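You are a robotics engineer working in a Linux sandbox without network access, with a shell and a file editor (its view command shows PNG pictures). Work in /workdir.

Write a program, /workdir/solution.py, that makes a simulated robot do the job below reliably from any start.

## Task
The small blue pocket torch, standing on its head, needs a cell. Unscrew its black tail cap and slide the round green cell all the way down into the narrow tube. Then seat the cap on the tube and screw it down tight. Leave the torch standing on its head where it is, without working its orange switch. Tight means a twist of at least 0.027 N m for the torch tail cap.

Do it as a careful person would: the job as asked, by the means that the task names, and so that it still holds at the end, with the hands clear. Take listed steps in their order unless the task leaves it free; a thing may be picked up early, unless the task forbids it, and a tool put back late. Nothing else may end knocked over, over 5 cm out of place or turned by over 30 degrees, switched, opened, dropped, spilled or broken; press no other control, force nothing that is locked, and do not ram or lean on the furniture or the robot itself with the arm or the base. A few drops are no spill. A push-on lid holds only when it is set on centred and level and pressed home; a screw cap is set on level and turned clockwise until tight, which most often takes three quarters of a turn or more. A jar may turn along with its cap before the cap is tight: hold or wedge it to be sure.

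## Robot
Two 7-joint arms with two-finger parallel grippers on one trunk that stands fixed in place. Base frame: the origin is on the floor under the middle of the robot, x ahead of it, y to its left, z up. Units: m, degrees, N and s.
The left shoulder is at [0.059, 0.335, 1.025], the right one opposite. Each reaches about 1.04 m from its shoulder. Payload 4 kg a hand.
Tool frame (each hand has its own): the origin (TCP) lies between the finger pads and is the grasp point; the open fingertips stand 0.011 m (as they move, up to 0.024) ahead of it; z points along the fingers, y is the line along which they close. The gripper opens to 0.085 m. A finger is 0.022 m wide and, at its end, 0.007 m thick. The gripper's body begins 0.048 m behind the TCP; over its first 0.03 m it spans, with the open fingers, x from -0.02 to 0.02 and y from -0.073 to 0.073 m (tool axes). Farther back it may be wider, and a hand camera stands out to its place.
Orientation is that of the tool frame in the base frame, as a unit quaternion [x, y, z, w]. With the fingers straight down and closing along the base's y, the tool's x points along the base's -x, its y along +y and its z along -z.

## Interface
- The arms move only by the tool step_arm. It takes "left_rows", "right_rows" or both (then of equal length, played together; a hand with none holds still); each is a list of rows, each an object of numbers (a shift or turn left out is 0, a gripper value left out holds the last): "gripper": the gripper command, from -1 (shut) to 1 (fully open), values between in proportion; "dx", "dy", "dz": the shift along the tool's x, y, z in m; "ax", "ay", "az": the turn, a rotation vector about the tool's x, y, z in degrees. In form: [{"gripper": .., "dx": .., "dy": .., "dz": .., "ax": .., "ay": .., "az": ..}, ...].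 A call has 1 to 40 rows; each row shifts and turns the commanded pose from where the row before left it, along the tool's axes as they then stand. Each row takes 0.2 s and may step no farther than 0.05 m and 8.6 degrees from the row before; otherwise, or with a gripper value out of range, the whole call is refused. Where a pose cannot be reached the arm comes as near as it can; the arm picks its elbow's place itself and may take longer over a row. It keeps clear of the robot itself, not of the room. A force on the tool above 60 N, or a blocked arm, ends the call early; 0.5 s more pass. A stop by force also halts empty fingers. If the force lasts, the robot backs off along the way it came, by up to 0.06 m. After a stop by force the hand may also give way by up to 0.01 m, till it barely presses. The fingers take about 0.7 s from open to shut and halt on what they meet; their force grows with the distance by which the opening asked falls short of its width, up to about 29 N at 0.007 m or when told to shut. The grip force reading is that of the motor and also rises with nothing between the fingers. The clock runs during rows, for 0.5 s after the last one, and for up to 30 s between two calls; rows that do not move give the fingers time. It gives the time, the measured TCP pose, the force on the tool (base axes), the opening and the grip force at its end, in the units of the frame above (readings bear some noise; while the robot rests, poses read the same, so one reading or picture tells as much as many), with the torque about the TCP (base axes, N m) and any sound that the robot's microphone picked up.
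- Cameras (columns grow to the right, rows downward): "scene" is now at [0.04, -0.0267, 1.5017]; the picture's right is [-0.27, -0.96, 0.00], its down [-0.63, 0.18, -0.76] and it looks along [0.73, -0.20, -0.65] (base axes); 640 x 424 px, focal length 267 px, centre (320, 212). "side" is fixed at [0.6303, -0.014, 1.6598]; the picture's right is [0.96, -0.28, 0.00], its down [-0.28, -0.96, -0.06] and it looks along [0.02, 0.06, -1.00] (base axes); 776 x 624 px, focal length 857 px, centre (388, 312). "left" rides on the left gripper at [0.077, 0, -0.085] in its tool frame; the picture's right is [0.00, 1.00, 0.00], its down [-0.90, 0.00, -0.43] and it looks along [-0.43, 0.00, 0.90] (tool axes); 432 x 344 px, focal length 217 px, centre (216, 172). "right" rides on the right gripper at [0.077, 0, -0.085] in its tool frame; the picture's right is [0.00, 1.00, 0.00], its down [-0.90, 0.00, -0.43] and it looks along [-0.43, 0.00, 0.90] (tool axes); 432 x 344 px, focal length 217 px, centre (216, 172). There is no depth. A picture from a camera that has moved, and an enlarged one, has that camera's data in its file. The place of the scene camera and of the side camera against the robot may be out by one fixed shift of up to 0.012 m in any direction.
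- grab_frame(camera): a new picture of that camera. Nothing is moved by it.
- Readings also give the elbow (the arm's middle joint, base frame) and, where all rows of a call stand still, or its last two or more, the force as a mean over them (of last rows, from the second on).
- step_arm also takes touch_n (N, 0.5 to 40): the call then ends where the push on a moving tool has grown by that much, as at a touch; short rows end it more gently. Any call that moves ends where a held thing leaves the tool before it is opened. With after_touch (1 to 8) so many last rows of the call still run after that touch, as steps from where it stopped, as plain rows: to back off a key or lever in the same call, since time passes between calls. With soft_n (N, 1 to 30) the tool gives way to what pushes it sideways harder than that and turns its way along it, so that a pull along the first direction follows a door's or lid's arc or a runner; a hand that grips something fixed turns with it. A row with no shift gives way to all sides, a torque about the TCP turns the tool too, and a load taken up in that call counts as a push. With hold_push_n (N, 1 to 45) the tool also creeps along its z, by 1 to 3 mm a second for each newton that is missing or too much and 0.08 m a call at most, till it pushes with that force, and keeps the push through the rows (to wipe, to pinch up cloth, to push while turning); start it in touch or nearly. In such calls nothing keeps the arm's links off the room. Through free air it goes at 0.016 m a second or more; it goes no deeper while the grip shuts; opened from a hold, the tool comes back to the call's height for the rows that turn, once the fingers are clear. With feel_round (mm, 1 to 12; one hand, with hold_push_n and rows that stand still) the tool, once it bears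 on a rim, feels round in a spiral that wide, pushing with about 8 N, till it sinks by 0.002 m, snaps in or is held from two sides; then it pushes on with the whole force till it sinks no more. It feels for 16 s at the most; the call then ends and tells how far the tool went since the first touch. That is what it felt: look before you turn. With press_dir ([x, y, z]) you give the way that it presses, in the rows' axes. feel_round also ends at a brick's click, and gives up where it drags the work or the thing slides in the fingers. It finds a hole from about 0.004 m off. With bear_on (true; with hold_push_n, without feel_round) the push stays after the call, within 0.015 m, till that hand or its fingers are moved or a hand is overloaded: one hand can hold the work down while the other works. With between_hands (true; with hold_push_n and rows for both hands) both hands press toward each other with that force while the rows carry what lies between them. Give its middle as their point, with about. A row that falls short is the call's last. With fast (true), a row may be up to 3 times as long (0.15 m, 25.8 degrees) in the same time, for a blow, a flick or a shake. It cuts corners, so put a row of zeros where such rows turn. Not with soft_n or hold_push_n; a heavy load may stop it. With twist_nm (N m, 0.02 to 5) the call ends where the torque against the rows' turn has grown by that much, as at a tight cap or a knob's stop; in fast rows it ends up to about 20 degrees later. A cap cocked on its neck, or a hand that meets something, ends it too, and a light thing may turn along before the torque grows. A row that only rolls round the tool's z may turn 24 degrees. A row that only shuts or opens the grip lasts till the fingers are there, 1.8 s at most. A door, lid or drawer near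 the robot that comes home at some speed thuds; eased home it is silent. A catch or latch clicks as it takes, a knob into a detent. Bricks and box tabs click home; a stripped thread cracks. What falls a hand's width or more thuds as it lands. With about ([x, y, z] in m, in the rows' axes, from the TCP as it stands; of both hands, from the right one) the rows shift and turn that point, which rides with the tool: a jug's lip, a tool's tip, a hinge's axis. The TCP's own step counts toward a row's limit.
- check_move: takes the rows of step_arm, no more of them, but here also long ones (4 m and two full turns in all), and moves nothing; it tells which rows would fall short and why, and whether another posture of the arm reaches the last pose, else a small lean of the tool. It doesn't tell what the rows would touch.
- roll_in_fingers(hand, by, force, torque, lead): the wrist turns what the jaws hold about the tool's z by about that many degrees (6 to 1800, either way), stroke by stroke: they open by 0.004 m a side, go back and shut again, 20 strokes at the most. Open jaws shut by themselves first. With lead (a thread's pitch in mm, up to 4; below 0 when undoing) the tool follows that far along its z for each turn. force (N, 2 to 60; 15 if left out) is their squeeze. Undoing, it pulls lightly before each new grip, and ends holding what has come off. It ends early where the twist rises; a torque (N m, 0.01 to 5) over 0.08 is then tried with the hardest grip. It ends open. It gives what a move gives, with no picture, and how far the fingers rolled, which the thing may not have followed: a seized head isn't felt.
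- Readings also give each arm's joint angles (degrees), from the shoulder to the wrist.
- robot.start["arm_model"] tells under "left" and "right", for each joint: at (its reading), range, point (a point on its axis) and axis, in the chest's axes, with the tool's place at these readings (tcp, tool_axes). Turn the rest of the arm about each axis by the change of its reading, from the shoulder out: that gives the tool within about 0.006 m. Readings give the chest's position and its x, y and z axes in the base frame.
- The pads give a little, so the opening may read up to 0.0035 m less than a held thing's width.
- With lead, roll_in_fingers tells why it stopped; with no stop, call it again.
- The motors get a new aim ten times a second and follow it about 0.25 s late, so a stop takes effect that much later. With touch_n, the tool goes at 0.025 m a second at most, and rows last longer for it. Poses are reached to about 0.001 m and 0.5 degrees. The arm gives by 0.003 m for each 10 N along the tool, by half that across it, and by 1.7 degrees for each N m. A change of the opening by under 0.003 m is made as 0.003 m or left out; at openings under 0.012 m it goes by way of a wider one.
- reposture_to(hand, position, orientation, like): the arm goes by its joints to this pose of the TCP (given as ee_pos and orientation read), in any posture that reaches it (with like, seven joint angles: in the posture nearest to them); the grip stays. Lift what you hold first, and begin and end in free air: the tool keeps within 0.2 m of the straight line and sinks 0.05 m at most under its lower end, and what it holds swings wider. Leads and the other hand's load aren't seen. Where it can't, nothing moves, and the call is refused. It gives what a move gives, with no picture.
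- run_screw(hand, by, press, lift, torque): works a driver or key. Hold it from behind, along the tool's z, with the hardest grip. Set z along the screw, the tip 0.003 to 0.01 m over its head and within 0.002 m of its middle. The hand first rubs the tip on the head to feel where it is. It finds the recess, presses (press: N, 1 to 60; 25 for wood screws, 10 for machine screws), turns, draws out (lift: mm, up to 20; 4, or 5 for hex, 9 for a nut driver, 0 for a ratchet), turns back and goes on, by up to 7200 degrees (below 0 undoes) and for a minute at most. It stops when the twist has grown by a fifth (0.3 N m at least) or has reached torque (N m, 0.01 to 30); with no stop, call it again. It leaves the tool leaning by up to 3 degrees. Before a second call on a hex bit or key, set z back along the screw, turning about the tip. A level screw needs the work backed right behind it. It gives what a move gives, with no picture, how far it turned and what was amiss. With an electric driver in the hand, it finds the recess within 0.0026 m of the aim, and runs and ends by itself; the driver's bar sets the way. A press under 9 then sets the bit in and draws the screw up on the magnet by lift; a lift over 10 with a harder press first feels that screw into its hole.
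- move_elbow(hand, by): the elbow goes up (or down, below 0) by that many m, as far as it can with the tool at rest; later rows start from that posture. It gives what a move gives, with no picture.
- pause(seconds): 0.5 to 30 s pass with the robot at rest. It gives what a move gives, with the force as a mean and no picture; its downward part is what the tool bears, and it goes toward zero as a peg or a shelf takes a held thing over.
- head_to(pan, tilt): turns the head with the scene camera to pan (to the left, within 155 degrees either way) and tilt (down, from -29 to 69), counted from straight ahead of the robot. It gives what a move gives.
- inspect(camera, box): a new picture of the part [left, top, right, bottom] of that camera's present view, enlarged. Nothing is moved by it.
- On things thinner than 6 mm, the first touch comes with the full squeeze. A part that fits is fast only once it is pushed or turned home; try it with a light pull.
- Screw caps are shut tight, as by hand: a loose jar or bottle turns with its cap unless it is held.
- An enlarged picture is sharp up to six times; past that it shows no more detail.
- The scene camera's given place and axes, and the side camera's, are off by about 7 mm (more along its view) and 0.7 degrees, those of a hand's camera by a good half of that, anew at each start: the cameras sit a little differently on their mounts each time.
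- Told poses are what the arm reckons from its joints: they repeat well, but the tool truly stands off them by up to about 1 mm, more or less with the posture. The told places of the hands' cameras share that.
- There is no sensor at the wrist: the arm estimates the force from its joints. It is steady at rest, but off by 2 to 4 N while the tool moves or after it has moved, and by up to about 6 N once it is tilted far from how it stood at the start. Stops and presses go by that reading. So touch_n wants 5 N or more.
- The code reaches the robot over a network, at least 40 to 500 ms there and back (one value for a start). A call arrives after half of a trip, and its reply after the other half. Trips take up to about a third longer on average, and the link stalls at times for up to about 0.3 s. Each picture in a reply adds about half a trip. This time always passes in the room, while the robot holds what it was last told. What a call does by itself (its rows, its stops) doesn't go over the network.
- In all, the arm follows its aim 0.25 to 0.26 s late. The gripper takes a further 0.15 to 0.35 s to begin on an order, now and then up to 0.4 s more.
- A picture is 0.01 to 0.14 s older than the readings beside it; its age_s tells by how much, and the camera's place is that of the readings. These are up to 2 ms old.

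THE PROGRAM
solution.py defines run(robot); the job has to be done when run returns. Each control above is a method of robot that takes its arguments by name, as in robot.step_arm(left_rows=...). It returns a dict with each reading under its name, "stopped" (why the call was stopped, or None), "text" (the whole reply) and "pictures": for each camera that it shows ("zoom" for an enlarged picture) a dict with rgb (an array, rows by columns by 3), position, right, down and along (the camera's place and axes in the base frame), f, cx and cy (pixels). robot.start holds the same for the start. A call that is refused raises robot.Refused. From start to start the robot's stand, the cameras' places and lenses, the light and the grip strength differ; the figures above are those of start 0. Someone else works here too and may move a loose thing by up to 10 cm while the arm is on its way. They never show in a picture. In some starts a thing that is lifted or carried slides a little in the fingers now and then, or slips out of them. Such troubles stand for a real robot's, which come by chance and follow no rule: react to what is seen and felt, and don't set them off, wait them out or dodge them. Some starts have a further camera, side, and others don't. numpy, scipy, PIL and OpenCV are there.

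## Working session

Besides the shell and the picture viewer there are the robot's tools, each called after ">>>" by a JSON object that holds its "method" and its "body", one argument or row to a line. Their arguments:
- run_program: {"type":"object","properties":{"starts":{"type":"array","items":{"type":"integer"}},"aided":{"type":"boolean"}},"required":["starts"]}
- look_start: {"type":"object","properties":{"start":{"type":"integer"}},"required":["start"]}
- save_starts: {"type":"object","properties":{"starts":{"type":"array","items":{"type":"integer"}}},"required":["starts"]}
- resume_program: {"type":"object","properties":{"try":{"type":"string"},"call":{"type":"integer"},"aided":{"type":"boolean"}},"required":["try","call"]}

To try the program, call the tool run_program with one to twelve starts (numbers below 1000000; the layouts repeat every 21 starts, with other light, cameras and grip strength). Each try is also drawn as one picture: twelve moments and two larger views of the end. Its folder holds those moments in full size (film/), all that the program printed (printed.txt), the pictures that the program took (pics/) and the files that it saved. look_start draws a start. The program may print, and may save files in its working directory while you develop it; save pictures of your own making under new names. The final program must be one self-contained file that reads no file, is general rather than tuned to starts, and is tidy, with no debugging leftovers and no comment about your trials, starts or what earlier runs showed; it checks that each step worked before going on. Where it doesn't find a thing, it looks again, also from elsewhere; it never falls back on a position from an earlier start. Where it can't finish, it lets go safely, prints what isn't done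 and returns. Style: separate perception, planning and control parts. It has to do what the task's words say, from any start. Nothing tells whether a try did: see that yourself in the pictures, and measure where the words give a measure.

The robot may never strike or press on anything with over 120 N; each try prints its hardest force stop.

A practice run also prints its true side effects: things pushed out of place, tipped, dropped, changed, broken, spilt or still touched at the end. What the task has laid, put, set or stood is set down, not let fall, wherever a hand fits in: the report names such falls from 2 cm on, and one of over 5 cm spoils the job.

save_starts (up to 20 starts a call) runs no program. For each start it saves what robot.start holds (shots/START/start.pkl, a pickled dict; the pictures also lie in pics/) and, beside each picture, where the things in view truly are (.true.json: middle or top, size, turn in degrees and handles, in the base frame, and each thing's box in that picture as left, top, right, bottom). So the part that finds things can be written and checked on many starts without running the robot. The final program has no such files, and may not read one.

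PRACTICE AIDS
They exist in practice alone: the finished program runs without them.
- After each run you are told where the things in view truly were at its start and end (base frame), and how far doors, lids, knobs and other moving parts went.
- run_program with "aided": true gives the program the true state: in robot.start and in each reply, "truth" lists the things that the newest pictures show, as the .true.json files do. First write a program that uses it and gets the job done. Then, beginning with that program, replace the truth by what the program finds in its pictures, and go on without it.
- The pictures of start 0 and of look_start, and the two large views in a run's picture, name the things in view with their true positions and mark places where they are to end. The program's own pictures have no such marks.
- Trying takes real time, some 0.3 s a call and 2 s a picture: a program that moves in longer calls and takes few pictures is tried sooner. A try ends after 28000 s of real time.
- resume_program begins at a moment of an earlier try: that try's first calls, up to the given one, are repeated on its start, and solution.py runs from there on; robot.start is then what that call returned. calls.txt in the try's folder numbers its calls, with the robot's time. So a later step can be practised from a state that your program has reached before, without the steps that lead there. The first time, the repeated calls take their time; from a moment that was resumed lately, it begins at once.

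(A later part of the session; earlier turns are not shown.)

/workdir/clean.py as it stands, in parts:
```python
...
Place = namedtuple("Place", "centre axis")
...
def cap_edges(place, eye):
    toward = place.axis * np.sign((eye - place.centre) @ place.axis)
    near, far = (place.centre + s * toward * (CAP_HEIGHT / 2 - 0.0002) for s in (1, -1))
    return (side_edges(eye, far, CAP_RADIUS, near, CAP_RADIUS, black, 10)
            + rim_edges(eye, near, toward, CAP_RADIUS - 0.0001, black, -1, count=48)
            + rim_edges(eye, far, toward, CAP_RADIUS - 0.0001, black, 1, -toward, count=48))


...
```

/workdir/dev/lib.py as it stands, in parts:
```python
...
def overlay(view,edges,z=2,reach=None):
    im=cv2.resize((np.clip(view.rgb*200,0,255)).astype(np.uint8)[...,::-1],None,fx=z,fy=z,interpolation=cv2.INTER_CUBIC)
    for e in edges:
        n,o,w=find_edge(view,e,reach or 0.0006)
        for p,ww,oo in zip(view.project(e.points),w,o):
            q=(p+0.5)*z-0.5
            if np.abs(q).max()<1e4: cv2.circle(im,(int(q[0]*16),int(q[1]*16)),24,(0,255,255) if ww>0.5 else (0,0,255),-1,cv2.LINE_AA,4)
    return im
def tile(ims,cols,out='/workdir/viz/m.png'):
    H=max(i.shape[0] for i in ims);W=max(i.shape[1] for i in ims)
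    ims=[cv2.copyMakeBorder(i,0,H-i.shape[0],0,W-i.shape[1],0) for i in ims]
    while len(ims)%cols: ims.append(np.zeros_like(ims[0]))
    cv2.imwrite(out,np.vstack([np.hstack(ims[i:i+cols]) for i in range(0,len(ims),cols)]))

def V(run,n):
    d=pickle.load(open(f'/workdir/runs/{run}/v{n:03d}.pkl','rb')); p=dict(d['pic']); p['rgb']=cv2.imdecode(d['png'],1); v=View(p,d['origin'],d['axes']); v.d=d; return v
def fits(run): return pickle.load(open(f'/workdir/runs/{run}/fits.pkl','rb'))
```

```bash
cd /workdir; cat src/p5_arm.py; cat dev/hooks.py dev/lib.py dev/ed.py
```

```text
# ---------------------------------------------------------------------------------------------
# Control: the robot's arms and cameras
# ---------------------------------------------------------------------------------------------

class Setback(Exception):
    """A step didn't work out, and can be tried anew after a fresh look."""


class Link:
    """The robot, with its latest readings."""

    def __init__(self, robot):
        self.robot, self.latest = robot, robot.start

    def call(self, control, **arguments):
        self.latest = getattr(self.robot, control)(**arguments)
        return self.latest["stopped"]

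    def picture(self, camera, pixel=None, half_height=None):
        """A camera's whole picture, or the part round a pixel enlarged."""
        if pixel is None:
            return self.robot.grab_frame(camera=camera)["pictures"][camera]
        size = np.array(np.shape(self.robot.start["pictures"][camera]["rgb"])[1::-1])
        half = size / 2 * np.clip(2 * half_height / size[1], 1 / 6, 1)
        middle = np.clip(pixel, half, size - half)
        box = [int(round(edge)) for edge in (*(middle - half), *(middle + half))]
        return self.robot.inspect(camera=camera, box=box)["pictures"]["zoom"]


class Arm:
    """One arm: where it has been sent, what it carries, and its camera."""

    def __init__(self, link, name):
        self.link, self.name, self.side = link, name, 1 if name == "left" else -1
        self.mount, self.mount_match = Frame(CAMERA_PLACE, CAMERA_AXES), 0.0
        self.offset = np.zeros(3)    # from the arm's own reckoning to the place both arms agree on
        self.bias = np.zeros(3)      # from its position readings to the place its pictures tell
        self.frame, self.opening = self.measured(), self.reading("width")
        self.kind = self.held = None

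    def reading(self, key):
        return self.link.latest[f"{self.name}_{key}"]

    def measured(self):
        return Frame(self.reading("ee_pos") + self.bias + self.offset,
                     Rotation.from_quat(self.reading("orientation")).as_matrix())

    def load(self):
        """Points on the carried part, in the tool frame."""
        return self.kind and cylinder_points(self.held, self.kind.length, self.kind.radius)

    def calibrate(self):
        """Find the camera on its mount, unless that is well known; the fingers must be wide open."""
        if self.mount_match < 0.75:
            mount, match = camera_mount(self.link.picture(self.name, np.array([216, 220]), 90))
            if match > max(self.mount_match, 0.4):
                self.mount, self.mount_match = mount, match

    def look(self, target=None, radius=0.035):
        """A view from the hand's camera: all of it, or enlarged round a point."""
        pixel = half_height = None
        if target is not None:
            lens = self.link.robot.start["pictures"][self.name]
            local = ((target - self.frame.position) @ self.frame.axes - self.mount.position) @ self.mount.axes
            scale = lens["f"] / max(local[2], 0.03)
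            pixel, half_height = [lens["cx"], lens["cy"]] + scale * local[:2], scale * radius
        picture = self.link.picture(self.name, pixel, half_height)
        told = np.column_stack([picture["right"], picture["down"], picture["along"]])
        axes = Rotation.from_matrix(told @ CAMERA_AXES.T).as_matrix()
        position = picture["position"] - axes @ CAMERA_PLACE
        self.bias, self.frame = position - self.reading("ee_pos"), Frame(position + self.offset, axes)
        return View(picture, self.frame.position + axes @ self.mount.position, axes @ self.mount.axes)

    def path(self, stops, step=0.04, turn=8.0, pivot=None):
        if pivot is None:
            pivot = self.held.centre if self.kind else FINGERTIPS
        return [frame for a, b in zip([self.frame] + stops, stops)
                for frame in glide(a, b, self.side, pivot, step, turn)]

    def rows(self, frames):
        rows = []
        for a, b in zip([self.frame] + frames, frames):
            turn = np.degrees(Rotation.from_matrix(a.axes.T @ b.axes).as_rotvec())
            values = np.r_[(b.position - a.position) @ a.axes, turn]
            rows.append(dict(zip(("dx", "dy", "dz", "ax", "ay", "az"), values.tolist())))
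        return rows

    def can_pass(self, stops):
        """Ask the robot whether the arm can go through these frames."""
        frames = self.path(stops, 0.1, 25.0)
        frames = frames[::-1][::int(np.ceil(len(frames) / 40))][::-1]
        try:
            reply = self.link.robot.check_move(**{f"{self.name}_rows": self.rows(frames)})
        except self.link.robot.Refused:
            return False
        return "fall short" not in reply["text"]

    def send(self, rows, **stops):
        stopped = self.link.call("step_arm", **{f"{self.name}_rows": rows}, **stops)
        if stopped:
            self.frame = self.measured()
        if self.kind and ("left the tool" in (stopped or "") or self.reading("width") < 0.007):
            name, self.kind = self.kind.name, None
            raise Setback(f"the {name} slipped out of the fingers")
        if stopped and not (stops and "as much as was asked" in stopped):
            raise Setback(f"the {self.name} arm {stopped}")
        return bool(stopped)

    def move(self, stops, opening=None, step=0.04, settle=1, pivot=None):
        """Go through some frames, and make sure of having arrived."""
        frames = self.path(stops, step, pivot=pivot)
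        frames += frames[-1:] * settle
        for first in range(0, len(frames), 40):
            rows = self.rows(frames[first:first + 40])
            if opening is not None:
                rows[0]["gripper"], self.opening = 2 * opening / FULL_OPENING - 1, opening
            self.frame = frames[first:first + 40][-1]
            self.send(rows)
            actual = self.measured()
            if (distance(actual.position, self.frame.position) > 0.008
                    or Rotation.from_matrix(actual.axes.T @ self.frame.axes).magnitude() > np.radians(3.5)):
                self.frame = actual
                raise Setback(f"the {self.name} arm fell short")

    def feel_to(self, goal, force=6.0):
        """Creep toward a frame till something is touched; gives the distance that is left."""
        for _ in range(2):
            rows = self.rows(self.path([goal], 0.004))
            self.frame = goal
            if not self.send(rows, touch_n=force) or distance(self.frame.position, goal.position) < 0.003:
                break
        return distance(self.frame.position, goal.position)

    def open(self, opening):
        self.kind, self.opening = None, opening
        self.send([{"gripper": 2 * opening / FULL_OPENING - 1}])

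    def close_on(self, width, what, lightly=False):
        self.send([{"gripper": 2 * (width - 0.002) / FULL_OPENING - 1 if lightly else -1}])
        self.opening = self.reading("width")
        if abs(self.opening - width) > (0.0012 if lightly else 0.0035):
            self.open(min(approach_opening(width), FULL_OPENING))
            raise Setback(f"the {self.name} hand didn't get hold of the {what}")

    def keep_elbow_up(self):
        sag = SHOULDER[2] + 0.03 - self.reading("elbow")[2]
        if sag > 0:
            self.link.call("move_elbow", hand=self.name, by=float(sag + 0.08))




# ======== DEV HOOKS ========
import pickle as _pk, time as _time, functools as _ft, traceback as _tb
np.set_printoptions(precision=1,suppress=True,linewidth=200)
_S=dict(n=0,job=None,truth={},depth=0,views=[])
def _t(): return _S['job'].link.latest['time']
def _note(reply):
    for t in reply.get('truth') or []:
        if not (t['name']=='rechargeable cell' and t['centre'][1]>0.45): _S['truth'][t['name']]=t
def _tr(name):
    t=_S['truth'].get(name); return t and f"{np.array(t['centre'])*1000} y{t.get('yaw')} t{t.get('tilt')}"
def _fmt(v):
    if isinstance(v,Place): return f"{v.centre*1000} ax(y{yaw_of(v.axis):.0f} t{angle_between(v.axis,UP):.1f})"
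    if isinstance(v,Frame): return f"F{v.position*1000} {attitude(v.axes,-1)+[30,30,0]}"
    if isinstance(v,Grip): return f"G(y{v.yaw:.0f} p{v.pitch} w{v.width} c{v.cost:.2f})"
    if isinstance(v,Kind): return v.name
    if isinstance(v,Arm): return v.name
    if isinstance(v,np.ndarray): return str(v*1000) if v.ndim==1 else '[..]'
    if isinstance(v,float): return f"{v:.4g}"
    if callable(v): return ''
    if isinstance(v,View): return f"v{v.n}"
    return str(v)[:40]
_vi=View.__init__
def _vinit(s,picture,origin=None,axes=None):
    _vi(s,picture,origin,axes); _S['n']+=1; s.n=_S['n']
    _pk.dump(dict(pic={k:v for k,v in picture.items() if k!='rgb'},png=cv2.imencode('.png',np.asarray(picture['rgb']))[1],origin=s.origin,axes=s.axes,truth=dict(_S['truth']),
        mouth=_S['job'] and _S['job'].mouth,arms=_S['job'] and {a.name:(tuple(a.frame),a.opening,a.held and tuple(a.held)) for a in (_S['job'].left,_S['job'].right)}),open(f'v{s.n:03d}.pkl','wb'))
View.__init__=_vinit
_al=align
def align(views,edges_of,place,freedom,reach=0.003):
    out=_al(views,edges_of,place,freedom,reach); _S['last']=out
    _S['views'].append(([v.n for v in views],[v.origin for v in views],edges_of.__name__,tuple(out[0]),out[1],_S.get('fn')))
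    return out
def _wrap(cls,name,extra=None):
    f=getattr(cls,name)
    def g(s,*a,**k):
        t0=_time.process_time(); _S['depth']+=1; old=_S.get('fn'); _S['fn']=name; r='EXC'
        try:
            r=f(s,*a,**k); return r
        finally:
            _S['depth']-=1; _S['fn']=old
            print(f"{_t():6.1f} {' '*_S['depth']}{name}({' '.join(map(_fmt,a))}) -> {_fmt(r)} {extra(s,*a) if extra and not (isinstance(r,str) and r=='EXC') else ''} v{_S['n']} cpu{_time.process_time()-t0:.1f}")
    setattr(cls,name,g)
_N={'cap':'torch tail cap','cell':'rechargeable cell'}
_q=lambda: f"q{_S['last'][1]:.2f}"
_wrap(Job,'search_torch'); _wrap(Job,'see_torch',lambda s,a:f"{s.mouth*1000} {_q()} T {_tr('pocket torch')}")
_wrap(Job,'study',lambda s,a,k,n:f"{_fmt(s.loose.get(k))} T {_tr(_N[k.name])}")
_wrap(Job,'see_held',lambda s,k:f"{_q()} off {(from_tool(s.right.frame,s.right.held).centre-s.mouth)*1000} T {_tr(_N[k.name])}")
_wrap(Job,'see_cap',lambda s:f"{_q()} off {(_S['last'][0].centre-s.mouth)*1000} T {_tr(_N['cap'])}")
_st=Job.see_turn
def _see_turn(s):
    w,a=_st(s); print(f"{_t():6.1f}   turn undone {s.undone:.0f} ph {np.degrees(np.angle(w))/20:.1f}/{abs(w):.2f} area {a:.1f} w {s.right.reading('width')} T {_S['truth'].get('pocket torch',{}).get('yaw')} cap {_S['truth'].get(_N['cap'],{}).get('yaw')} v{_S['n']}"); return w,a
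Job.see_turn=_see_turn
_wrap(Job,'anchor',lambda s,v,e:f"{_q()} {(_S['last'][0].centre-s.mouth)*1000}")
_J=lambda a:np.round(a.reading('joint angles')[2:]).astype(int).tolist()
_el=lambda s,*a:f"el {s.left.reading('elbow')[2]:.2f} {s.right.reading('elbow')[2]:.2f} R{_J(s.right)}"+('' if s.steadied else f" L{_J(s.left)}")
for _n in ('survey','view_from','unscrew','bring_over_mouth','screw_down','pick_up','put_down','clear_hands'): _wrap(Job,_n,_el)
_wrap(Job,'tube_state',lambda s:_q())
for _n in ('search','rearrange','cap_comes_off','release_torch'): _wrap(Job,_n)
_wrap(Job,'reach_cap',lambda s,*a:str(s.stroke)); _wrap(Arm,'feel_to')
for _n in ('hollow_look',):
    def _mk(f):
        def g(*a):
            r=f(*a); print(f"         {f.__name__} v{a[0].n} {r:.3f}"); return r
        return g
    globals()[_n]=_mk(globals()[_n])
_ji=Job.__init__
def _jinit(s,robot): _S['job']=None; _ji(s,robot); _S['job']=s
Job.__init__=_jinit
class _Robot:
    def __init__(s,r): s._r=r; s.start=r.start; s.Refused=r.Refused; _note(r.start)
    def __getattr__(s,n):
        def g(**k):
            r=getattr(s._r,n)(**k); _note(r)
            if n=='check_move' and 'every row' not in r['text']: print('        check_move:',r['text'][:150].replace('\n',' '))
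            if r.get('stopped') and 'as much as' not in r['stopped']: print('        stopped:',r['stopped'][:110])
            for l in r['text'].split('\n'):
                if 'sound' in l or 'heard' in l: print('        ',l[:100])
            return r
        return g
_run=run
def run(robot):
    import sys,io
    real=sys.stdout; buf=io.StringIO(); sys.stdout=buf
    try: (globals().get('scenario') or _run)(_Robot(robot))
    except Exception: print(_tb.format_exc())
    finally:
        sys.stdout=real; open('log.txt','w').write(buf.getvalue()); _pk.dump(_S['views'],open('fits.pkl','wb'))
        L=buf.getvalue().split('\n'); print(sum(l.startswith('Setback') for l in L),'setbacks;',L[-2][:150])
import pickle,glob,sys,os,json
def _load(*parts):
    g={}
    exec(compile(''.join(open(f).read() for f in sorted(glob.glob('/workdir/src/p*.py')) if not parts or any(p in f for p in parts)),'src','exec'),g); return g
globals().update({k:v for k,v in _load().items() if not k.startswith('__')})
np.set_printoptions(precision=2,suppress=True,linewidth=200)
def pic(f): return pickle.load(open(f,'rb'))['pic']
def overlay(view,edges,z=2,reach=None):
    im=cv2.resize((np.clip(view.rgb*200,0,255)).astype(np.uint8)[...,::-1],None,fx=z,fy=z,interpolation=cv2.INTER_CUBIC)
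    for e in edges:
        n,o,w=find_edge(view,e,reach or 0.0006)
        for p,ww,oo in zip(view.project(e.points),w,o):
            q=(p+0.5)*z-0.5
            if np.abs(q).max()<1e4: cv2.circle(im,(int(q[0]*16),int(q[1]*16)),24,(0,255,255) if ww>0.5 else (0,0,255),-1,cv2.LINE_AA,4)
    return im
def tile(ims,cols,out='/workdir/viz/m.png'):
    H=max(i.shape[0] for i in ims);W=max(i.shape[1] for i in ims)
    ims=[cv2.copyMakeBorder(i,0,H-i.shape[0],0,W-i.shape[1],0) for i in ims]
    while len(ims)%cols: ims.append(np.zeros_like(ims[0]))
    cv2.imwrite(out,np.vstack([np.hstack(ims[i:i+cols]) for i in range(0,len(ims),cols)]))

def V(run,n):
    d=pickle.load(open(f'/workdir/runs/{run}/v{n:03d}.pkl','rb')); p=dict(d['pic']); p['rgb']=cv2.imdecode(d['png'],1); v=View(p,d['origin'],d['axes']); v.d=d; return v
def fits(run): return pickle.load(open(f'/workdir/runs/{run}/fits.pkl','rb'))
def sub(f,*pairs):
    f='/workdir/'+f; s=open(f).read()
    for a,b in pairs:
        if isinstance(a,tuple):
            i=s.index(a[0]); j=s.index(a[1],i) if a[1] else len(s); s=s[:i]+b+s[j:]
        else:
            assert s.count(a)==1,(a,s.count(a)); s=s.replace(a,b)
    open(f,'w').write(s)
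```

```bash
cd /workdir; sed -n 1,330p src/p6_job.py
```

```text
# ---------------------------------------------------------------------------------------------
# Control: the job, step by step
# ---------------------------------------------------------------------------------------------

def first(candidates, test, what, limit=8):
    """The first of some plans that passes a test."""
    for candidate in islice(candidates, limit):
        if test(candidate):
            return candidate
    raise Setback(f"no way was found to {what}")


class Job:
    def __init__(self, robot):
        self.link = Link(robot)
        self.left, self.right = Arm(self.link, "left"), Arm(self.link, "right")
        self.homes = {arm: arm.frame for arm in (self.left, self.right)}
        self.mouth = self.clutter = self.stroke = None
        self.loose = {}           # where the parts on the bench were last seen
        self.lost_at = {}         # where to begin looking for the others
        self.steadied = False     # the left hand holds the barrel
        self.capped = True
        self.undone = 0.0         # how far the cap is reckoned to be turned from tight

    @property
    def bench(self):
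        return self.mouth[2] - MOUTH_HEIGHT

    # ----- getting about

    def workspace(self, arm, without=()):
        other = self.left if arm is self.right else self.right
        points = [hand_points(other.frame, other.opening)]
        if "torch" not in without:
            points.append(torch_points(self.mouth, CAP_HEIGHT if self.capped else CELL_PROUD))
        points += [cylinder_points(place, kind.length, kind.radius)
                   for kind, place in self.loose.items() if kind not in without]
        clutter = np.zeros((0, 3)) if self.clutter is None else self.clutter
        return Workspace(arm.side, self.bench, np.vstack(points), clutter)

    def route(self, arm, goal, opening=None):
        return self.workspace(arm).route(arm.frame, goal, max(arm.opening, opening or 0), arm.load())

    def travel(self, arm, goal, opening=None):
        stops = self.route(arm, goal, opening)
        if stops is None:
            raise Setback(f"the {arm.name} hand found no clear way")
        arm.move(stops, opening, step=0.025 if arm.kind else 0.04)

    def go_to_one(self, arm, goals, what, opening=FULL_OPENING):
        """Go to the first of some frames that the arm has a clear way to."""
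        routes = (self.route(arm, goal, opening) for goal in goals)
        arm.move(first(routes, lambda stops: stops and arm.can_pass(stops), what), opening)
        arm.keep_elbow_up()

    def view_from(self, arm, target, span, roll):
        self.go_to_one(arm, self.workspace(arm).viewpoints(target, span, roll), "get a view")
        arm.calibrate()

    def stand_back(self, arm):
        """Take an empty hand up and away to its own side of the torch."""
        spots = (self.mouth + [x, y * arm.side, 0.16] for x, y in ((-0.1, 0.25), (-0.17, 0.3), (-0.2, 0.2)))
        self.go_to_one(arm, (Frame(spot, tool_axes(2 * easy_yaw(arm.side), 40)) for spot in spots), "stand back")

    # ----- the torch

    def torch_edges(self):
        return capped_torch_edges if self.capped and self.undone < 90 else open_torch_edges

    def search_torch(self):
        """Look round with the head, then with the hands, until the torch is seen."""
        for pan, tilt in ((0, 45), (35, 45), (-35, 45), (0, 65), (0, 25)):
            self.link.call("head_to", pan=pan, tilt=tilt)
            view = View(self.link.picture("scene", np.array([320, 212]), 80))
            mouth = find_torch(view, self.torch_edges(), self.mouth)
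            if mouth is not None:
                return mouth
        for arm in (self.left, self.right):
            mouth = find_torch(arm.look(), self.torch_edges(), self.mouth)
            if mouth is not None:
                return mouth
        for arm in (self.left, self.right):
            arm.move([shifted(arm.frame, [-0.03, 0.06 * arm.side, 0.05])])
        raise Setback("the torch wasn't found")

    def see_torch(self, arm):
        """Measure the torch from where a hand is; gives how far it is from where it was believed."""
        mouth = find_torch(arm.look(self.mouth - 0.03 * UP, 0.06), self.torch_edges(), self.mouth)
        if mouth is None:
            mouth = find_torch(arm.look(), self.torch_edges(), self.mouth)
        if mouth is None:
            if self.steadied:
                self.release_torch()
            else:
                self.mouth = self.search_torch()
            raise Setback("the torch wasn't where it had been")
        moved, self.mouth = distance(mouth, self.mouth), mouth
        return moved

    def survey(self):
        """Find the torch, the cell and the bare parts of the bench."""
        for arm in (self.left, self.right):
            arm.calibrate()
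        self.mouth = self.search_torch()
        for _ in range(3):
            self.view_from(self.right, self.mouth - 0.03 * UP, 0.25, 90)
            if self.see_torch(self.right) < 0.03:
                break
        middle = self.mouth + [-0.04, -0.06, -MOUTH_HEIGHT]
        self.view_from(self.right, middle, 0.36, 0)
        view, known = self.right.look(), [torch_points(self.mouth, CAP_HEIGHT)]
        self.lost_at[CELL] = middle
        if self.pick_out(self.right, CELL, view):
            known.append(cylinder_points(self.loose[CELL], CELL_LENGTH, CELL_RADIUS))
        self.clutter = bench_clutter(view, self.bench, middle, np.vstack(known))

    def steady_torch(self):
        """Take the barrel in the left hand, and bring both hands' cameras to agree on the torch."""
        if self.steadied:
            return
        left, right = self.left, self.right
        if distance(right.frame.position, self.mouth) < 0.15:
            self.stand_back(right)
        for back, opening, slack in ((0.07, FULL_OPENING, 0.03), (0.03, 0.07, 0.006), (0.0, 0.06, 0.003)):
            grips = self.workspace(left, ["torch"]).barrel_grips(self.mouth)
            frames = (shifted(grip, -back * grip.axes[:, 2]) for grip in grips)
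            if back > 0.05:
                self.go_to_one(left, frames, "reach the torch")
                left.calibrate()
            else:
                left.move([min(frames, key=lambda frame: distance(frame.axes, left.frame.axes).sum())],
                          opening, step=0.02)
            if self.see_torch(left) > slack:
                raise Setback("the torch had moved")
        left.close_on(2 * BARREL_RADIUS, "torch")
        self.steadied = True
        self.see_torch(left)
        by_left = self.mouth
        self.view_from(right, self.mouth - 0.02 * UP, 0.2, 90)
        if self.see_torch(right) > 0.006:
            self.mouth = by_left
            raise Setback("the hands' cameras disagree on the torch")
        left.offset = left.offset + self.mouth - by_left
        left.frame = shifted(left.frame, self.mouth - by_left)

    def release_torch(self):
        self.steadied = False
        self.left.open(0.06)
        self.left.move([shifted(self.left.frame, -0.07 * self.left.frame.axes[:, 2])], step=0.02)

    def anchor(self, view, edges_of):
        """Shift a view so that the torch shows in it just where it is believed to be."""
        seen, match = align([view], edges_of, Place(self.mouth, UP), slides(*view.axes.T[:2]), 0.002)
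        if match > 0.25:
            view.origin = view.origin + self.mouth - seen.centre

    def tube_state(self):
        """What the left hand's camera sees at the mouth: "empty", "loaded" or "covered"."""
        view = self.left.look(self.mouth + 0.004 * UP, 0.022)
        place, match = align([view], mouth_edges, Place(self.mouth, UP), ANYWHERE, 0.002)
        proud, above = (ring_share(view, green, place.centre + height * UP, CELL_RADIUS)
                        for height in (CELL_PROUD / 4, CELL_PROUD + 0.004))
        if match < 0.25 or above > 0.2 or distance(place.centre, self.mouth) > 0.004:
            return "covered"
        return "loaded" if proud > 0.3 else "empty"

    # ----- loose parts

    def pick_out(self, arm, kind, view):
        """Enlarge the likely patches of a view, until one turns out to be the part."""
        near = self.lost_at[kind]
        for middle, _ in patches(view, kind, self.bench, near)[:3]:
            if self.study(arm, kind, middle):
                return True
        return False

    def study(self, arm, kind, near):
        place = find_loose(arm.look(near, 0.04), kind, self.bench, near, self.loose.pop(kind, None))
        if place is not None:
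            self.loose[kind], self.lost_at[kind] = place, place.centre
        return place is not None

    def search(self, kind):
        """Look for a part from above and from the sides, at last with the left hand out of the way."""
        spot = np.r_[self.lost_at[kind][:2], self.bench]
        for arm, roll in product((self.right, self.left), (0, 70, -70)):
            if arm is self.left or not self.steadied:
                self.make_way_for(arm)
            self.view_from(arm, spot, 0.3, roll)
            if self.pick_out(arm, kind, arm.look(spot, 0.11)) or self.pick_out(arm, kind, arm.look()):
                return
        raise Setback(f"the {kind.name} wasn't found")

    def make_way_for(self, arm):
        if self.steadied:
            self.release_torch()
        other = self.left if arm is self.right else self.right
        if distance(other.frame.position, self.mouth) < 0.25:
            self.stand_back(other)

    def pick_up(self, arm, kind, grip):
        planned, opening = self.loose[kind], approach_opening(grip.width)
        self.travel(arm, shifted(grip.frame, HOVER * UP), opening)
        if not self.study(arm, kind, planned.centre):
            raise Setback(f"the {kind.name} wasn't where it had been")
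        seen = self.loose[kind]
        if distance(seen.centre, planned.centre) > 0.007 or angle_between(seen.axis, planned.axis) > 10:
            raise Setback(f"the {kind.name} lay otherwise than was thought")
        turn = swing(planned.axis, seen.axis)
        frame = Frame(seen.centre + turn @ (grip.frame.position - planned.centre), turn @ grip.frame.axes)
        arm.move([shifted(frame, 0.016 * UP)], step=0.02, settle=0)
        if arm.feel_to(frame) > 0.003:
            raise Setback(f"the fingers met something beside the {kind.name}")
        del self.loose[kind]
        arm.close_on(grip.width, kind.name)
        arm.kind, arm.held = kind, to_tool(arm.frame, seen)

    def put_down(self, arm, frame):
        kind, opening = arm.kind, approach_opening(arm.opening)
        self.lost_at[kind] = from_tool(frame, arm.held).centre
        self.travel(arm, shifted(frame, 0.008 * UP))
        arm.feel_to(shifted(frame, -0.001 * UP), 5.0)
        place = from_tool(arm.frame, arm.held)
        axis = np.sign(place.axis[2]) * UP if stands(place.axis) else heading(yaw_of(place.axis))
        arm.open(opening)
        self.loose[kind] = resting(kind, place.centre, axis, self.bench)
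        arm.move([shifted(arm.frame, HOVER * UP)], step=0.02)
        self.study(arm, kind, place.centre)

    def park(self, arm):
        """Set the part in a hand down on a bare spot."""
        space = self.workspace(arm)
        yaw, bearing, lean = attitude(arm.frame.axes, arm.side) + [easy_yaw(arm.side), easy_yaw(arm.side), 0]
        pitch = lean if abs(wrapped(yaw - bearing)) < 90 else -lean
        grip = Grip(arm.frame, yaw, pitch, arm.opening, arm.held, 0.0)
        frames = (frame for _, frame in space.placings(arm.kind, [grip], space.free_spots(arm.kind, self.mouth)[:6]))
        self.put_down(arm, first(frames, lambda frame: self.route(arm, shifted(frame, 0.008 * UP)),
                                 f"park the {arm.kind.name}"))

    def passes(self, arm, grip, frame):
        return arm.can_pass([shifted(grip.frame, HOVER * UP), grip.frame, shifted(grip.frame, HOVER * UP),
                             shifted(frame, HOVER * UP), frame])

    def rearrange(self, kind):
        """Move or turn a part that can't go to the torch as it lies."""
        for arm, alone in ((self.right, False), (self.right, True), (self.left, True)):
            if alone:
                self.make_way_for(arm)
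            space = self.workspace(arm, [kind])
            spots = self.workspace(self.right, [kind]).free_spots(kind, self.mouth)[:4]
            plans = space.placings(kind, space.grips(kind, self.loose[kind])[:30], spots)
            for grip, frame in islice(plans, 0, 60, 6):
                if self.passes(arm, grip, frame):
                    self.pick_up(arm, kind, grip)
                    arm.move([shifted(arm.frame, 0.008 * UP)], settle=0)
                    self.put_down(arm, frame)
                    if arm is self.left:
                        self.stand_back(arm)
                    return
        raise Setback(f"no way was found to take hold of the {kind.name}")

    def fetch(self, kind):
        """Take a part in the right hand; gives the tool's axes that stand it upright over the tube."""
        for _ in range(8):
            if kind not in self.loose:
                self.search(kind)
            at_torch = self.workspace(self.right, [kind, "torch"])
            plans = ((grip, frame) for grip in self.workspace(self.right, [kind]).grips(kind, self.loose[kind])
                     for frame in islice(at_torch.deliveries(kind, grip, self.mouth), 2))
            plan = next((plan for plan in islice(plans, 6) if self.passes(self.right, *plan)), None)
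            if plan is None:
                self.rearrange(kind)
            elif not self.steadied:
                self.steady_torch()
            else:
                self.pick_up(self.right, kind, plan[0])
                return plan[1].axes
        raise Setback(f"the {kind.name} couldn't be brought into a handy posture")

    def see_held(self, kind):
        """Measure the part in the right hand against the torch's mouth, with both hands' cameras."""
        believed = from_tool(self.right.frame, self.right.held)
        views = [arm.look((believed.centre + self.mouth) / 2, 0.034) for arm in (self.right, self.left)]
        for view in views if kind is CELL else views[1:]:
            self.anchor(view, mouth_edges)
        seen = from_tool(self.right.frame, self.right.held)
        for reach in (0.008 if kind is CELL else 0.004, 0.002):
            seen, match = align(views, kind.edges, seen, ANYWHERE + turns(self.right.frame.axes[:, 1]), reach)
        if match < 0.3:
            raise Setback(f"the {kind.name} couldn't be made out in the fingers")
        self.right.held = to_tool(self.right.frame, seen)
        return seen

    def bring_over_mouth(self, kind, axes, gap):
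        """Carry the held part to the torch, and set it upright and centred so far over the mouth."""
        arm, half = self.right, kind.length / 2
        self.lost_at[kind] = from_tool(arm.frame, arm.held).centre
        low = np.r_[self.lost_at[kind][:2], self.bench + half + 0.012]
        stops = [shifted(arm.frame, 0.012 * UP)]
        space = self.workspace(arm)
        goals = [carrying(arm.held, low, axes), carrying(arm.held, self.mouth + (half + gap + 0.008) * UP, axes)]
        if space.allows(goals[0], arm.opening, 0.012):
            stops += space.route(stops[-1], goals[0], arm.opening, arm.load()) or []
        onward = space.route(stops[-1], goals[1], arm.opening, arm.load())
        if onward is None:
            raise Setback(f"no clear way was found for the {kind.name}")
        arm.move(stops + onward, step=0.025)
        self.lost_at[kind] = self.mouth
        target = self.mouth + gap * UP
        for _ in range(6):
            seen = self.see_held(kind)
            end = seen.centre - half * seen.axis
            if distance(end[:2], target[:2]) < 0.0006 and angle_between(seen.axis, UP) < 2.0:
                return
            turn = swing(seen.axis, UP)
            arm.move([Frame(target + turn @ (arm.frame.position - end), turn @ arm.frame.axes)], step=0.008)
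        raise Setback(f"the {kind.name} couldn't be centred over the tube")

    # ----- the cap on its thread

    def reach_cap(self, undoing, shift=0.0):
        """Choose the strokes, and put the open right hand round the cap where they begin."""
        arm = self.right

        def ends(stroke):
            yaws = (stroke.low, stroke.high) if undoing else (stroke.high, stroke.low)
            return [cap_pinch(self.mouth + shift, yaw, stroke.pitch) for yaw in yaws]

        self.stroke = first(self.workspace(arm, ["torch"]).strokes(self.mouth),
                            lambda stroke: arm.can_pass([shifted(ends(stroke)[0], HOVER * UP)] + ends(stroke)),
```

```bash
cd /workdir; sed -n '331,$p' src/p6_job.py
```

```text
                            "turn the cap")
        start = ends(self.stroke)[0]
        self.travel(arm, shifted(start, 0.024 * UP), 0.04)
        if arm.feel_to(start) > 0.003:
            raise Setback("the fingers met something beside the cap")

    def swing_cap(self, yaw):
        """Swing the right hand about the torch's axis, at the height that the cap has on its thread."""
        goal = cap_pinch(self.mouth + self.cap_lift(), yaw, self.stroke.pitch)
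        self.right.move([goal], settle=0, pivot=(self.mouth - goal.position) @ goal.axes)

    def cap_lift(self):
        return np.clip(self.undone / 360, 0, 1) * THREAD_PITCH * UP

    def cap_comes_off(self):
        """Pull lightly on the gripped cap; if it stays on, the pull is eased again."""
        arms, held_at = (self.right, self.left), self.right.frame
        before = [arm.reading("ee_pos")[2] for arm in arms]
        self.right.move([shifted(held_at, 0.004 * UP)], step=0.002, settle=2)
        rise = [arm.reading("ee_pos")[2] - height for arm, height in zip(arms, before)]
        if rise[0] - rise[1] > 0.0027:
            return True
        self.right.move([held_at], settle=0)
        return False

    def unscrew(self):
        """Turn the cap stroke by stroke until it lifts off, and keep it in the hand."""
        arm = self.right
        self.reach_cap(True, self.cap_lift())
        _, low, high = self.stroke
        for _ in range(900 // (high - low)):
            arm.close_on(2 * CAP_RADIUS, "cap")
            self.undone += high - low
            self.swing_cap(high)
            held = to_tool(arm.frame, Place(self.mouth + self.cap_lift() + CAP_HEIGHT / 2 * UP, UP))
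            if self.undone > 250 and self.cap_comes_off():
                self.take_up_cap(held)
                return
            arm.open(0.034)
            self.swing_cap(low)
        raise Setback("the cap didn't come off")

    def take_up_cap(self, held):
        arm = self.right
        arm.kind, arm.held, self.capped, self.lost_at[CAP] = CAP, held, False, self.mouth
        if arm.feel_to(shifted(arm.frame, 0.012 * UP), 8.0) > 0.002:
            arm.kind, self.capped = None, True
            raise Setback("the cap still hung on the tube")

    def see_cap(self):
        """The cap on or about the mouth, as both hands' cameras see it, or None."""
        seen = Place(self.mouth + CAP_HEIGHT / 2 * UP + self.cap_lift(), UP)
        views = [arm.look(seen.centre - 0.008 * UP, 0.034) for arm in (self.right, self.left)]
        self.anchor(views[1], body_edges)
        for reach in (0.006, 0.003):
            seen, match = align(views, cap_edges, seen, ANYWHERE + turns(*np.eye(3)[:2]), reach)
        return seen if match > 0.35 else None

    def seat_cap(self):
        """Fetch the cap, and set it level on the mouth."""
        arm = self.right
        self.bring_over_mouth(CAP, self.fetch(CAP), CELL_PROUD + 0.003)
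        bottom = from_tool(arm.frame, arm.held).centre[2] - CAP_HEIGHT / 2
        if arm.feel_to(shifted(arm.frame, (self.mouth[2] + THREAD_PITCH / 2 - bottom) * UP), 5.0) > 0.003:
            raise Setback("the cap caught above its seat")
        arm.open(0.04)
        self.capped, self.undone = True, 360.0
        arm.move([shifted(arm.frame, 0.024 * UP)], step=0.02)

    def cap_sits_true(self, cap, play):
        off = cap.centre - self.mouth - CAP_HEIGHT / 2 * UP
        return np.hypot(*off[:2]) < 0.003 and off[2] < play and angle_between(cap.axis, UP) < 7

    def see_turn(self):
        """How the gripped cap is turned, and how much shows of the torch's switch."""
        top, switch = self.mouth + CAP_HEIGHT * UP, self.mouth + (SWITCH_HEIGHT - MOUTH_HEIGHT) * UP
        return (flute_wave(self.right.look(top, 0.02), top + self.cap_lift()),
                switch_area(self.left.look(switch, 0.02), switch))

    def tighten(self, low, high):
        """One stroke in steps of half a flute; tells whether the cap stayed behind or turned the torch."""
        wave, switch = self.see_turn()
        yaws, stayed = np.linspace(high, low, round((high - low) * CAP_FLUTES / 180) + 1), 0
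        for before, yaw in zip(yaws, yaws[1:]):
            self.undone -= before - yaw
            self.swing_cap(yaw)
            last, (wave, area) = wave, self.see_turn()
            stayed = stayed + 1 if (wave * np.conj(last)).real > 0.002 else 0
            if stayed == 2 or abs(area - switch) > 5:
                return True
        return False

    def screw_down(self):
        """Turn the cap until it is tight; the light grip slips at several times the twist asked for."""
        arm = self.right
        self.reach_cap(False, self.cap_lift())
        _, low, high = self.stroke
        while self.undone > -400:
            arm.close_on(2 * CAP_RADIUS, "cap", lightly=True)
            if self.undone - (high - low) > 50:
                self.undone -= high - low
                self.swing_cap(low)
            elif self.tighten(low, high):
                self.undone = 0.0
                break
            arm.open(0.034)
            self.swing_cap(high)
        arm.open(0.04)
        arm.move([shifted(arm.frame, 0.024 * UP)], step=0.02)
        return self.undone == 0.0

    # ----- the steps

    def take_cap_off(self):
        self.steady_torch()
        if self.tube_state() == "covered":
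            self.capped = True
            self.unscrew()
            self.park(self.right)
            if self.tube_state() == "covered":
                raise Setback("the tube is still covered")
        self.capped = False

    def put_cell_in(self):
        self.steady_torch()
        state = self.tube_state()
        if state == "loaded":
            return
        if state == "covered":
            self.release_torch()
            raise Setback("something lies on the tube")
        arm = self.right
        self.bring_over_mouth(CELL, self.fetch(CELL), 0.004)
        tip = from_tool(arm.frame, arm.held).centre[2] - CELL_LENGTH / 2
        depth = min(hand_bottom(arm.frame, arm.opening) - self.mouth[2] - 0.0015,
                    tip - (self.mouth[2] + CELL_PROUD - CELL_LENGTH))
        if tip - depth + arm.feel_to(shifted(arm.frame, -depth * UP)) > self.mouth[2] - 0.015:
            raise Setback("the cell caught on the tube")
        arm.open(0.028)
        arm.move([shifted(arm.frame, HOVER * UP)], step=0.02)
        if self.tube_state() != "loaded":
            raise Setback("the cell didn't slide all the way down")

    def put_cap_on(self):
        self.steady_torch()
        if self.tube_state() != "covered":
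            self.capped = False
            self.seat_cap()
        else:
            self.undone = self.undone if self.capped else 360.0
            self.capped = True
            self.view_from(self.right, self.mouth, 0.17, 0)
        cap = self.see_cap()
        if cap is None:
            self.release_torch()
            raise Setback("the cap isn't on the tube")
        if not self.cap_sits_true(cap, THREAD_PITCH + 0.0015):
            self.reach_cap(False, cap.centre - self.mouth - CAP_HEIGHT / 2 * UP)
            self.right.close_on(2 * CAP_RADIUS, "cap")
            self.take_up_cap(to_tool(self.right.frame, cap))
            raise Setback("the cap sat askew")
        tight = self.screw_down()
        cap = self.see_cap()
        if not (tight and cap and self.cap_sits_true(cap, 0.0012)):
            self.undone = 0.0
            self.unscrew()
            raise Setback("the cap didn't run down its thread")

    def clear_hands(self):
        self.stand_back(self.right)
        if self.steadied:
            self.release_torch()
        self.see_torch(self.left)
        self.stand_back(self.left)

    def recover(self):
        """After a setback, get each free hand up and empty, with nothing let fall."""
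        for arm in (self.right,) if self.steadied else (self.right, self.left):
            if arm.kind:
                arm.move([shifted(arm.frame, 0.012 * UP)], step=0.01)
                self.park(arm)
                continue
            arm.open(min(max(arm.opening, arm.reading("width") + 0.012, 0.035), FULL_OPENING))
            if self.mouth is not None and hand_bottom(arm.frame, arm.opening) < self.mouth[2] + 0.03:
                if attitude(arm.frame.axes, arm.side)[2] > 70:
                    arm.move([shifted(arm.frame, -0.05 * arm.frame.axes[:, 2])], step=0.02)
                else:
                    arm.move([shifted(arm.frame, HOVER * UP)], step=0.02)

    def attempt(self, step, tries):
        for _ in range(tries):
            try:
                step()
                return True
            except (Setback, self.link.robot.Refused) as setback:
                print(f"Setback: {setback}.")
            try:
                self.recover()
            except (Setback, self.link.robot.Refused) as setback:
                print(f"Setback: {setback}.")
        return False


def run(robot):
    job = Job(robot)
    steps = [("find the torch", job.survey, 4), ("take the cap off", job.take_cap_off, 6),
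             ("put the cell in", job.put_cell_in, 14), ("screw the cap on", job.put_cap_on, 10)]
    undone = []
    for name, step, tries in steps:
        if undone or not job.attempt(step, tries):
            undone.append(name)
    if job.mouth is not None and not job.attempt(job.clear_hands, 3):
        undone.append("clear the hands")
    print(f"Not done: {', '.join(undone)}." if undone else "The cell is in and the cap is tight.")
```

```bash
cd /workdir/dev; ls ../runs | tail; sed -n 1,45p ../runs/021_start3/log.txt | cut -c1-220; cat > t.py <<'E'
from lib import *
ims=[]
for run,ns in (('021_start3',(24,25)),('021_start4',(31,32))):
    F=[f for f in fits(run) if f[0]==list(ns)]
    for f in F: print(f[0],f[2],f[3][0]*1000,f[3][1],f[4])
    f=F[-1]
    for n,o in zip(ns,f[1]):
        v=V(run,n); v.origin=o
        ims.append(overlay(v,cap_edges(Place(*f[3]),v.origin),2))
        print(v.d['truth']['torch tail cap'], v.d['mouth'])
tile(ims,2)
E
python t.py
```

```text
017_start5
018_start3
019_start1
019_start2
019_start3
019_start6
020_start3
020_start4
021_start3
021_start4
   2.3  search_torch() -> [750.6 109.9 817.1]  v3 cpu0.2
   6.0  view_from(right [750.6 109.9 787.1] 0.25 90) -> None el 1.39 1.29 R[-24, 63, 18, 42, 93] L[-61, 84, 26, 81, 143] v3 cpu0.0
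   6.0  see_torch(right) -> 0.02832 [730.8 101.1 835.2] q0.85 T [730. 100. 798.] y-90.0 t0 v4 cpu0.3
  10.5  view_from(right [690.8  41.1 759.2] 0.36 0) -> None el 1.39 1.36 R[-7, 70, -6, 48, 22] L[-61, 84, 26, 81, 143] v4 cpu0.0
  10.5  study(right cell [708.5 -55.1 766.2]) -> True [711.8 -51.1 766.2] ax(y-90 t90.0) T [710. -50. 767.] y90.0 t0 v6 cpu0.2
  10.5 survey() -> None el 1.39 1.36 R[-7, 70, -6, 48, 22] L[-61, 84, 26, 81, 143] v6 cpu1.0
  20.0 see_torch(left) -> 0.001798 [729.6  99.8 835.7] q0.89 T [730. 100. 798.] y-90.0 t0 v7 cpu0.3
  22.4 see_torch(left) -> 0.0003643 [729.2 100.  835.6] q0.96 T [730. 100. 798.] y-90.0 t0 v8 cpu0.2
  24.4 see_torch(left) -> 0.0004412 [729.4 100.4 835.5] q0.88 T [730. 100. 798.] y-90.0 t0 v9 cpu0.2
  26.6 see_torch(left) -> 0.0001828 [729.2 100.3 835.4] q0.78 T [730. 100. 798.] y-90.0 t0 v10 cpu0.2
  31.1 view_from(right [729.2 100.3 815.4] 0.2 90) -> None el 1.10 1.29 R[-25, 64, 19, 40, 93] v10 cpu0.0
  31.1 see_torch(right) -> 0.001544 [730.6 101.  835.2] q0.59 T [730. 100. 798.] y-90.0 t0 v11 cpu0.2
  31.1 tube_state() -> covered q0.13 v12 cpu0.0
  39.1   feel_to(F[725.4 101.  863.2] [ 0.  0. 30.]) -> 0  v12 cpu0.0
  39.1  reach_cap(True [0. 0. 0.]) -> None Stroke(pitch=30, low=0, high=75) v12 cpu0.1
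  71.7  cap_comes_off() -> False  v12 cpu0.0
  82.2  cap_comes_off() -> True  v12 cpu0.0
  83.8  feel_to(F[729.3  95.9 881.2] [75. 75. 30.] 8) -> 0  v12 cpu0.0
  83.8 unscrew() -> None el 1.10 1.20 R[-22, 37, -3, 60, 52] v12 cpu0.2
  87.8  feel_to(F[711.1  28.3 786.2] [75. 75. 30.] 5) -> 0  v12 cpu0.0
         hollow_look v13 0.005
  90.6  study(right cap [712.5  33.4 766.2]) -> True [713.5  32.5 767.2] ax(y0 t0.0) T [713.  32. 768.] y-75.0 t0 v13 cpu0.2
  90.6 put_down(right F[711.1  28.3 787.2] [75. 75. 30.]) -> None el 1.10 1.22 R[-25, 56, -4, 46, 60] v13 cpu0.3
  90.6 tube_state() -> empty q0.54 v14 cpu0.0
  90.6 tube_state() -> empty q0.53 v15 cpu0.0
  95.2  study(right cell [711.8 -51.1 766.2]) -> True [710.5 -49.5 766.2] ax(y-90 t90.0) T [710. -50. 767.] y90.0 t0 v16 cpu0.2
  99.6  feel_to(F[710.5 -79.7 783. ] [90. 90. 55.]) -> 0  v16 cpu0.0
 101.2 pick_up(right cell G(y90 p55 w0.014 c10.79)) -> None el 1.10 1.09 R[-47, 53, -10, 57, 101] v16 cpu0.2
 108.1   anchor(v17 ) -> None q0.35 [ 0.1 -0.7 -0.1] v18 cpu0.0
 108.1   anchor(v18 ) -> None q0.59 [ 0.1 -0.3  0.6] v18 cpu0.0
 108.1  see_held(cell) -> [729.9  99.9 871.7] ax(y-123 t0.4) q0.51 off [-0.8 -1.1 36.4] T [729.  99. 872.] y7.0 t91 v18 cpu0.1
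 110.3   anchor(v19 ) -> None q0.42 [ 0.3 -0.6  0.2] v20 cpu0.0
 110.3   anchor(v20 ) -> None q0.56 [ 0.  -0.3  0.6] v20 cpu0.0
 110.3  see_held(cell) -> [730.6 100.9 865.5] ax(y23 t0.4) q0.44 off [ 0.  -0.1 30.2] T [730. 100. 864.] y-85.0 t90 v20 cpu0.2
 110.3 bring_over_mouth(cell [..] 0.004) -> None el 1.10 1.28 R[1, 63, 22, 34, 142] v20 cpu0.4
 114.0 feel_to(F[715.1  96.4 862.8] [195.1  15.   34.4]) -> 0  v20 cpu0.0
 116.8 tube_state() -> loaded q0.61 v21 cpu0.0
 116.8 tube_state() -> loaded q0.61 v22 cpu0.0
         hollow_look v23 0.005
 123.7  study(right cap [713.5  32.5 767.2]) -> True [713.5  31.8 767.2] ax(y0 t0.0) T [713.  32. 768.] y-75.0 t0 v23 cpu0.2
 127.1  feel_to(F[708.9  29.2 787.2] [30. 30. 30.]) -> 0  v23 cpu0.0
 128.7 pick_up(right cap G(y30 p30 w0.0248 c0.15)) -> None el 1.10 1.25 R[19, 76, -40, 23, 31] v23 cpu0.3
 132.2   anchor(v25 ) -> None q0.57 [ 0.  -0.4  0.6] v25 cpu0.0
 132.2  see_held(cap) -> EXC  v25 cpu0.1
 132.2 bring_over_mouth(cap [..] 0.007) -> EXC  v25 cpu0.2
[24, 25] cap_edges [730.12 100.98 855.36] [-0.22 -0.06  0.97] 0.23952573537826538
[24, 25] cap_edges [730.13 101.06 855.34] [-0.26 -0.06  0.96] 0.22850970923900604
{'name': 'torch tail cap', 'centre': [0.73, 0.101, 0.859], 'size': [0.025, 0.025, 0.016], 'yaw': -89.0, 'tilt': 0, 'foot_top_z': [0.851, 0.867]} [0.73 0.1  0.84]
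{'name': 'torch tail cap', 'centre': [0.73, 0.101, 0.859], 'size': [0.025, 0.025, 0.016], 'yaw': -89.0, 'tilt': 0, 'foot_top_z': [0.851, 0.867]} [0.73 0.1  0.84]
[31, 32] cap_edges [679.89 101.68 860.05] [-0.19 -0.05  0.98] 0.2893991470336914
[31, 32] cap_edges [679.91 101.69 860.05] [-0.19 -0.05  0.98] 0.2890973389148712
{'name': 'torch tail cap', 'centre': [0.68, 0.1, 0.859], 'size': [0.025, 0.025, 0.016], 'yaw': -90.0, 'tilt': 0, 'foot_top_z': [0.851, 0.868]} [0.68 0.1  0.84]
{'name': 'torch tail cap', 'centre': [0.68, 0.1, 0.859], 'size': [0.025, 0.025, 0.016], 'yaw': -90.0, 'tilt': 0, 'foot_top_z': [0.851, 0.867]} [0.68 0.1  0.84]
```

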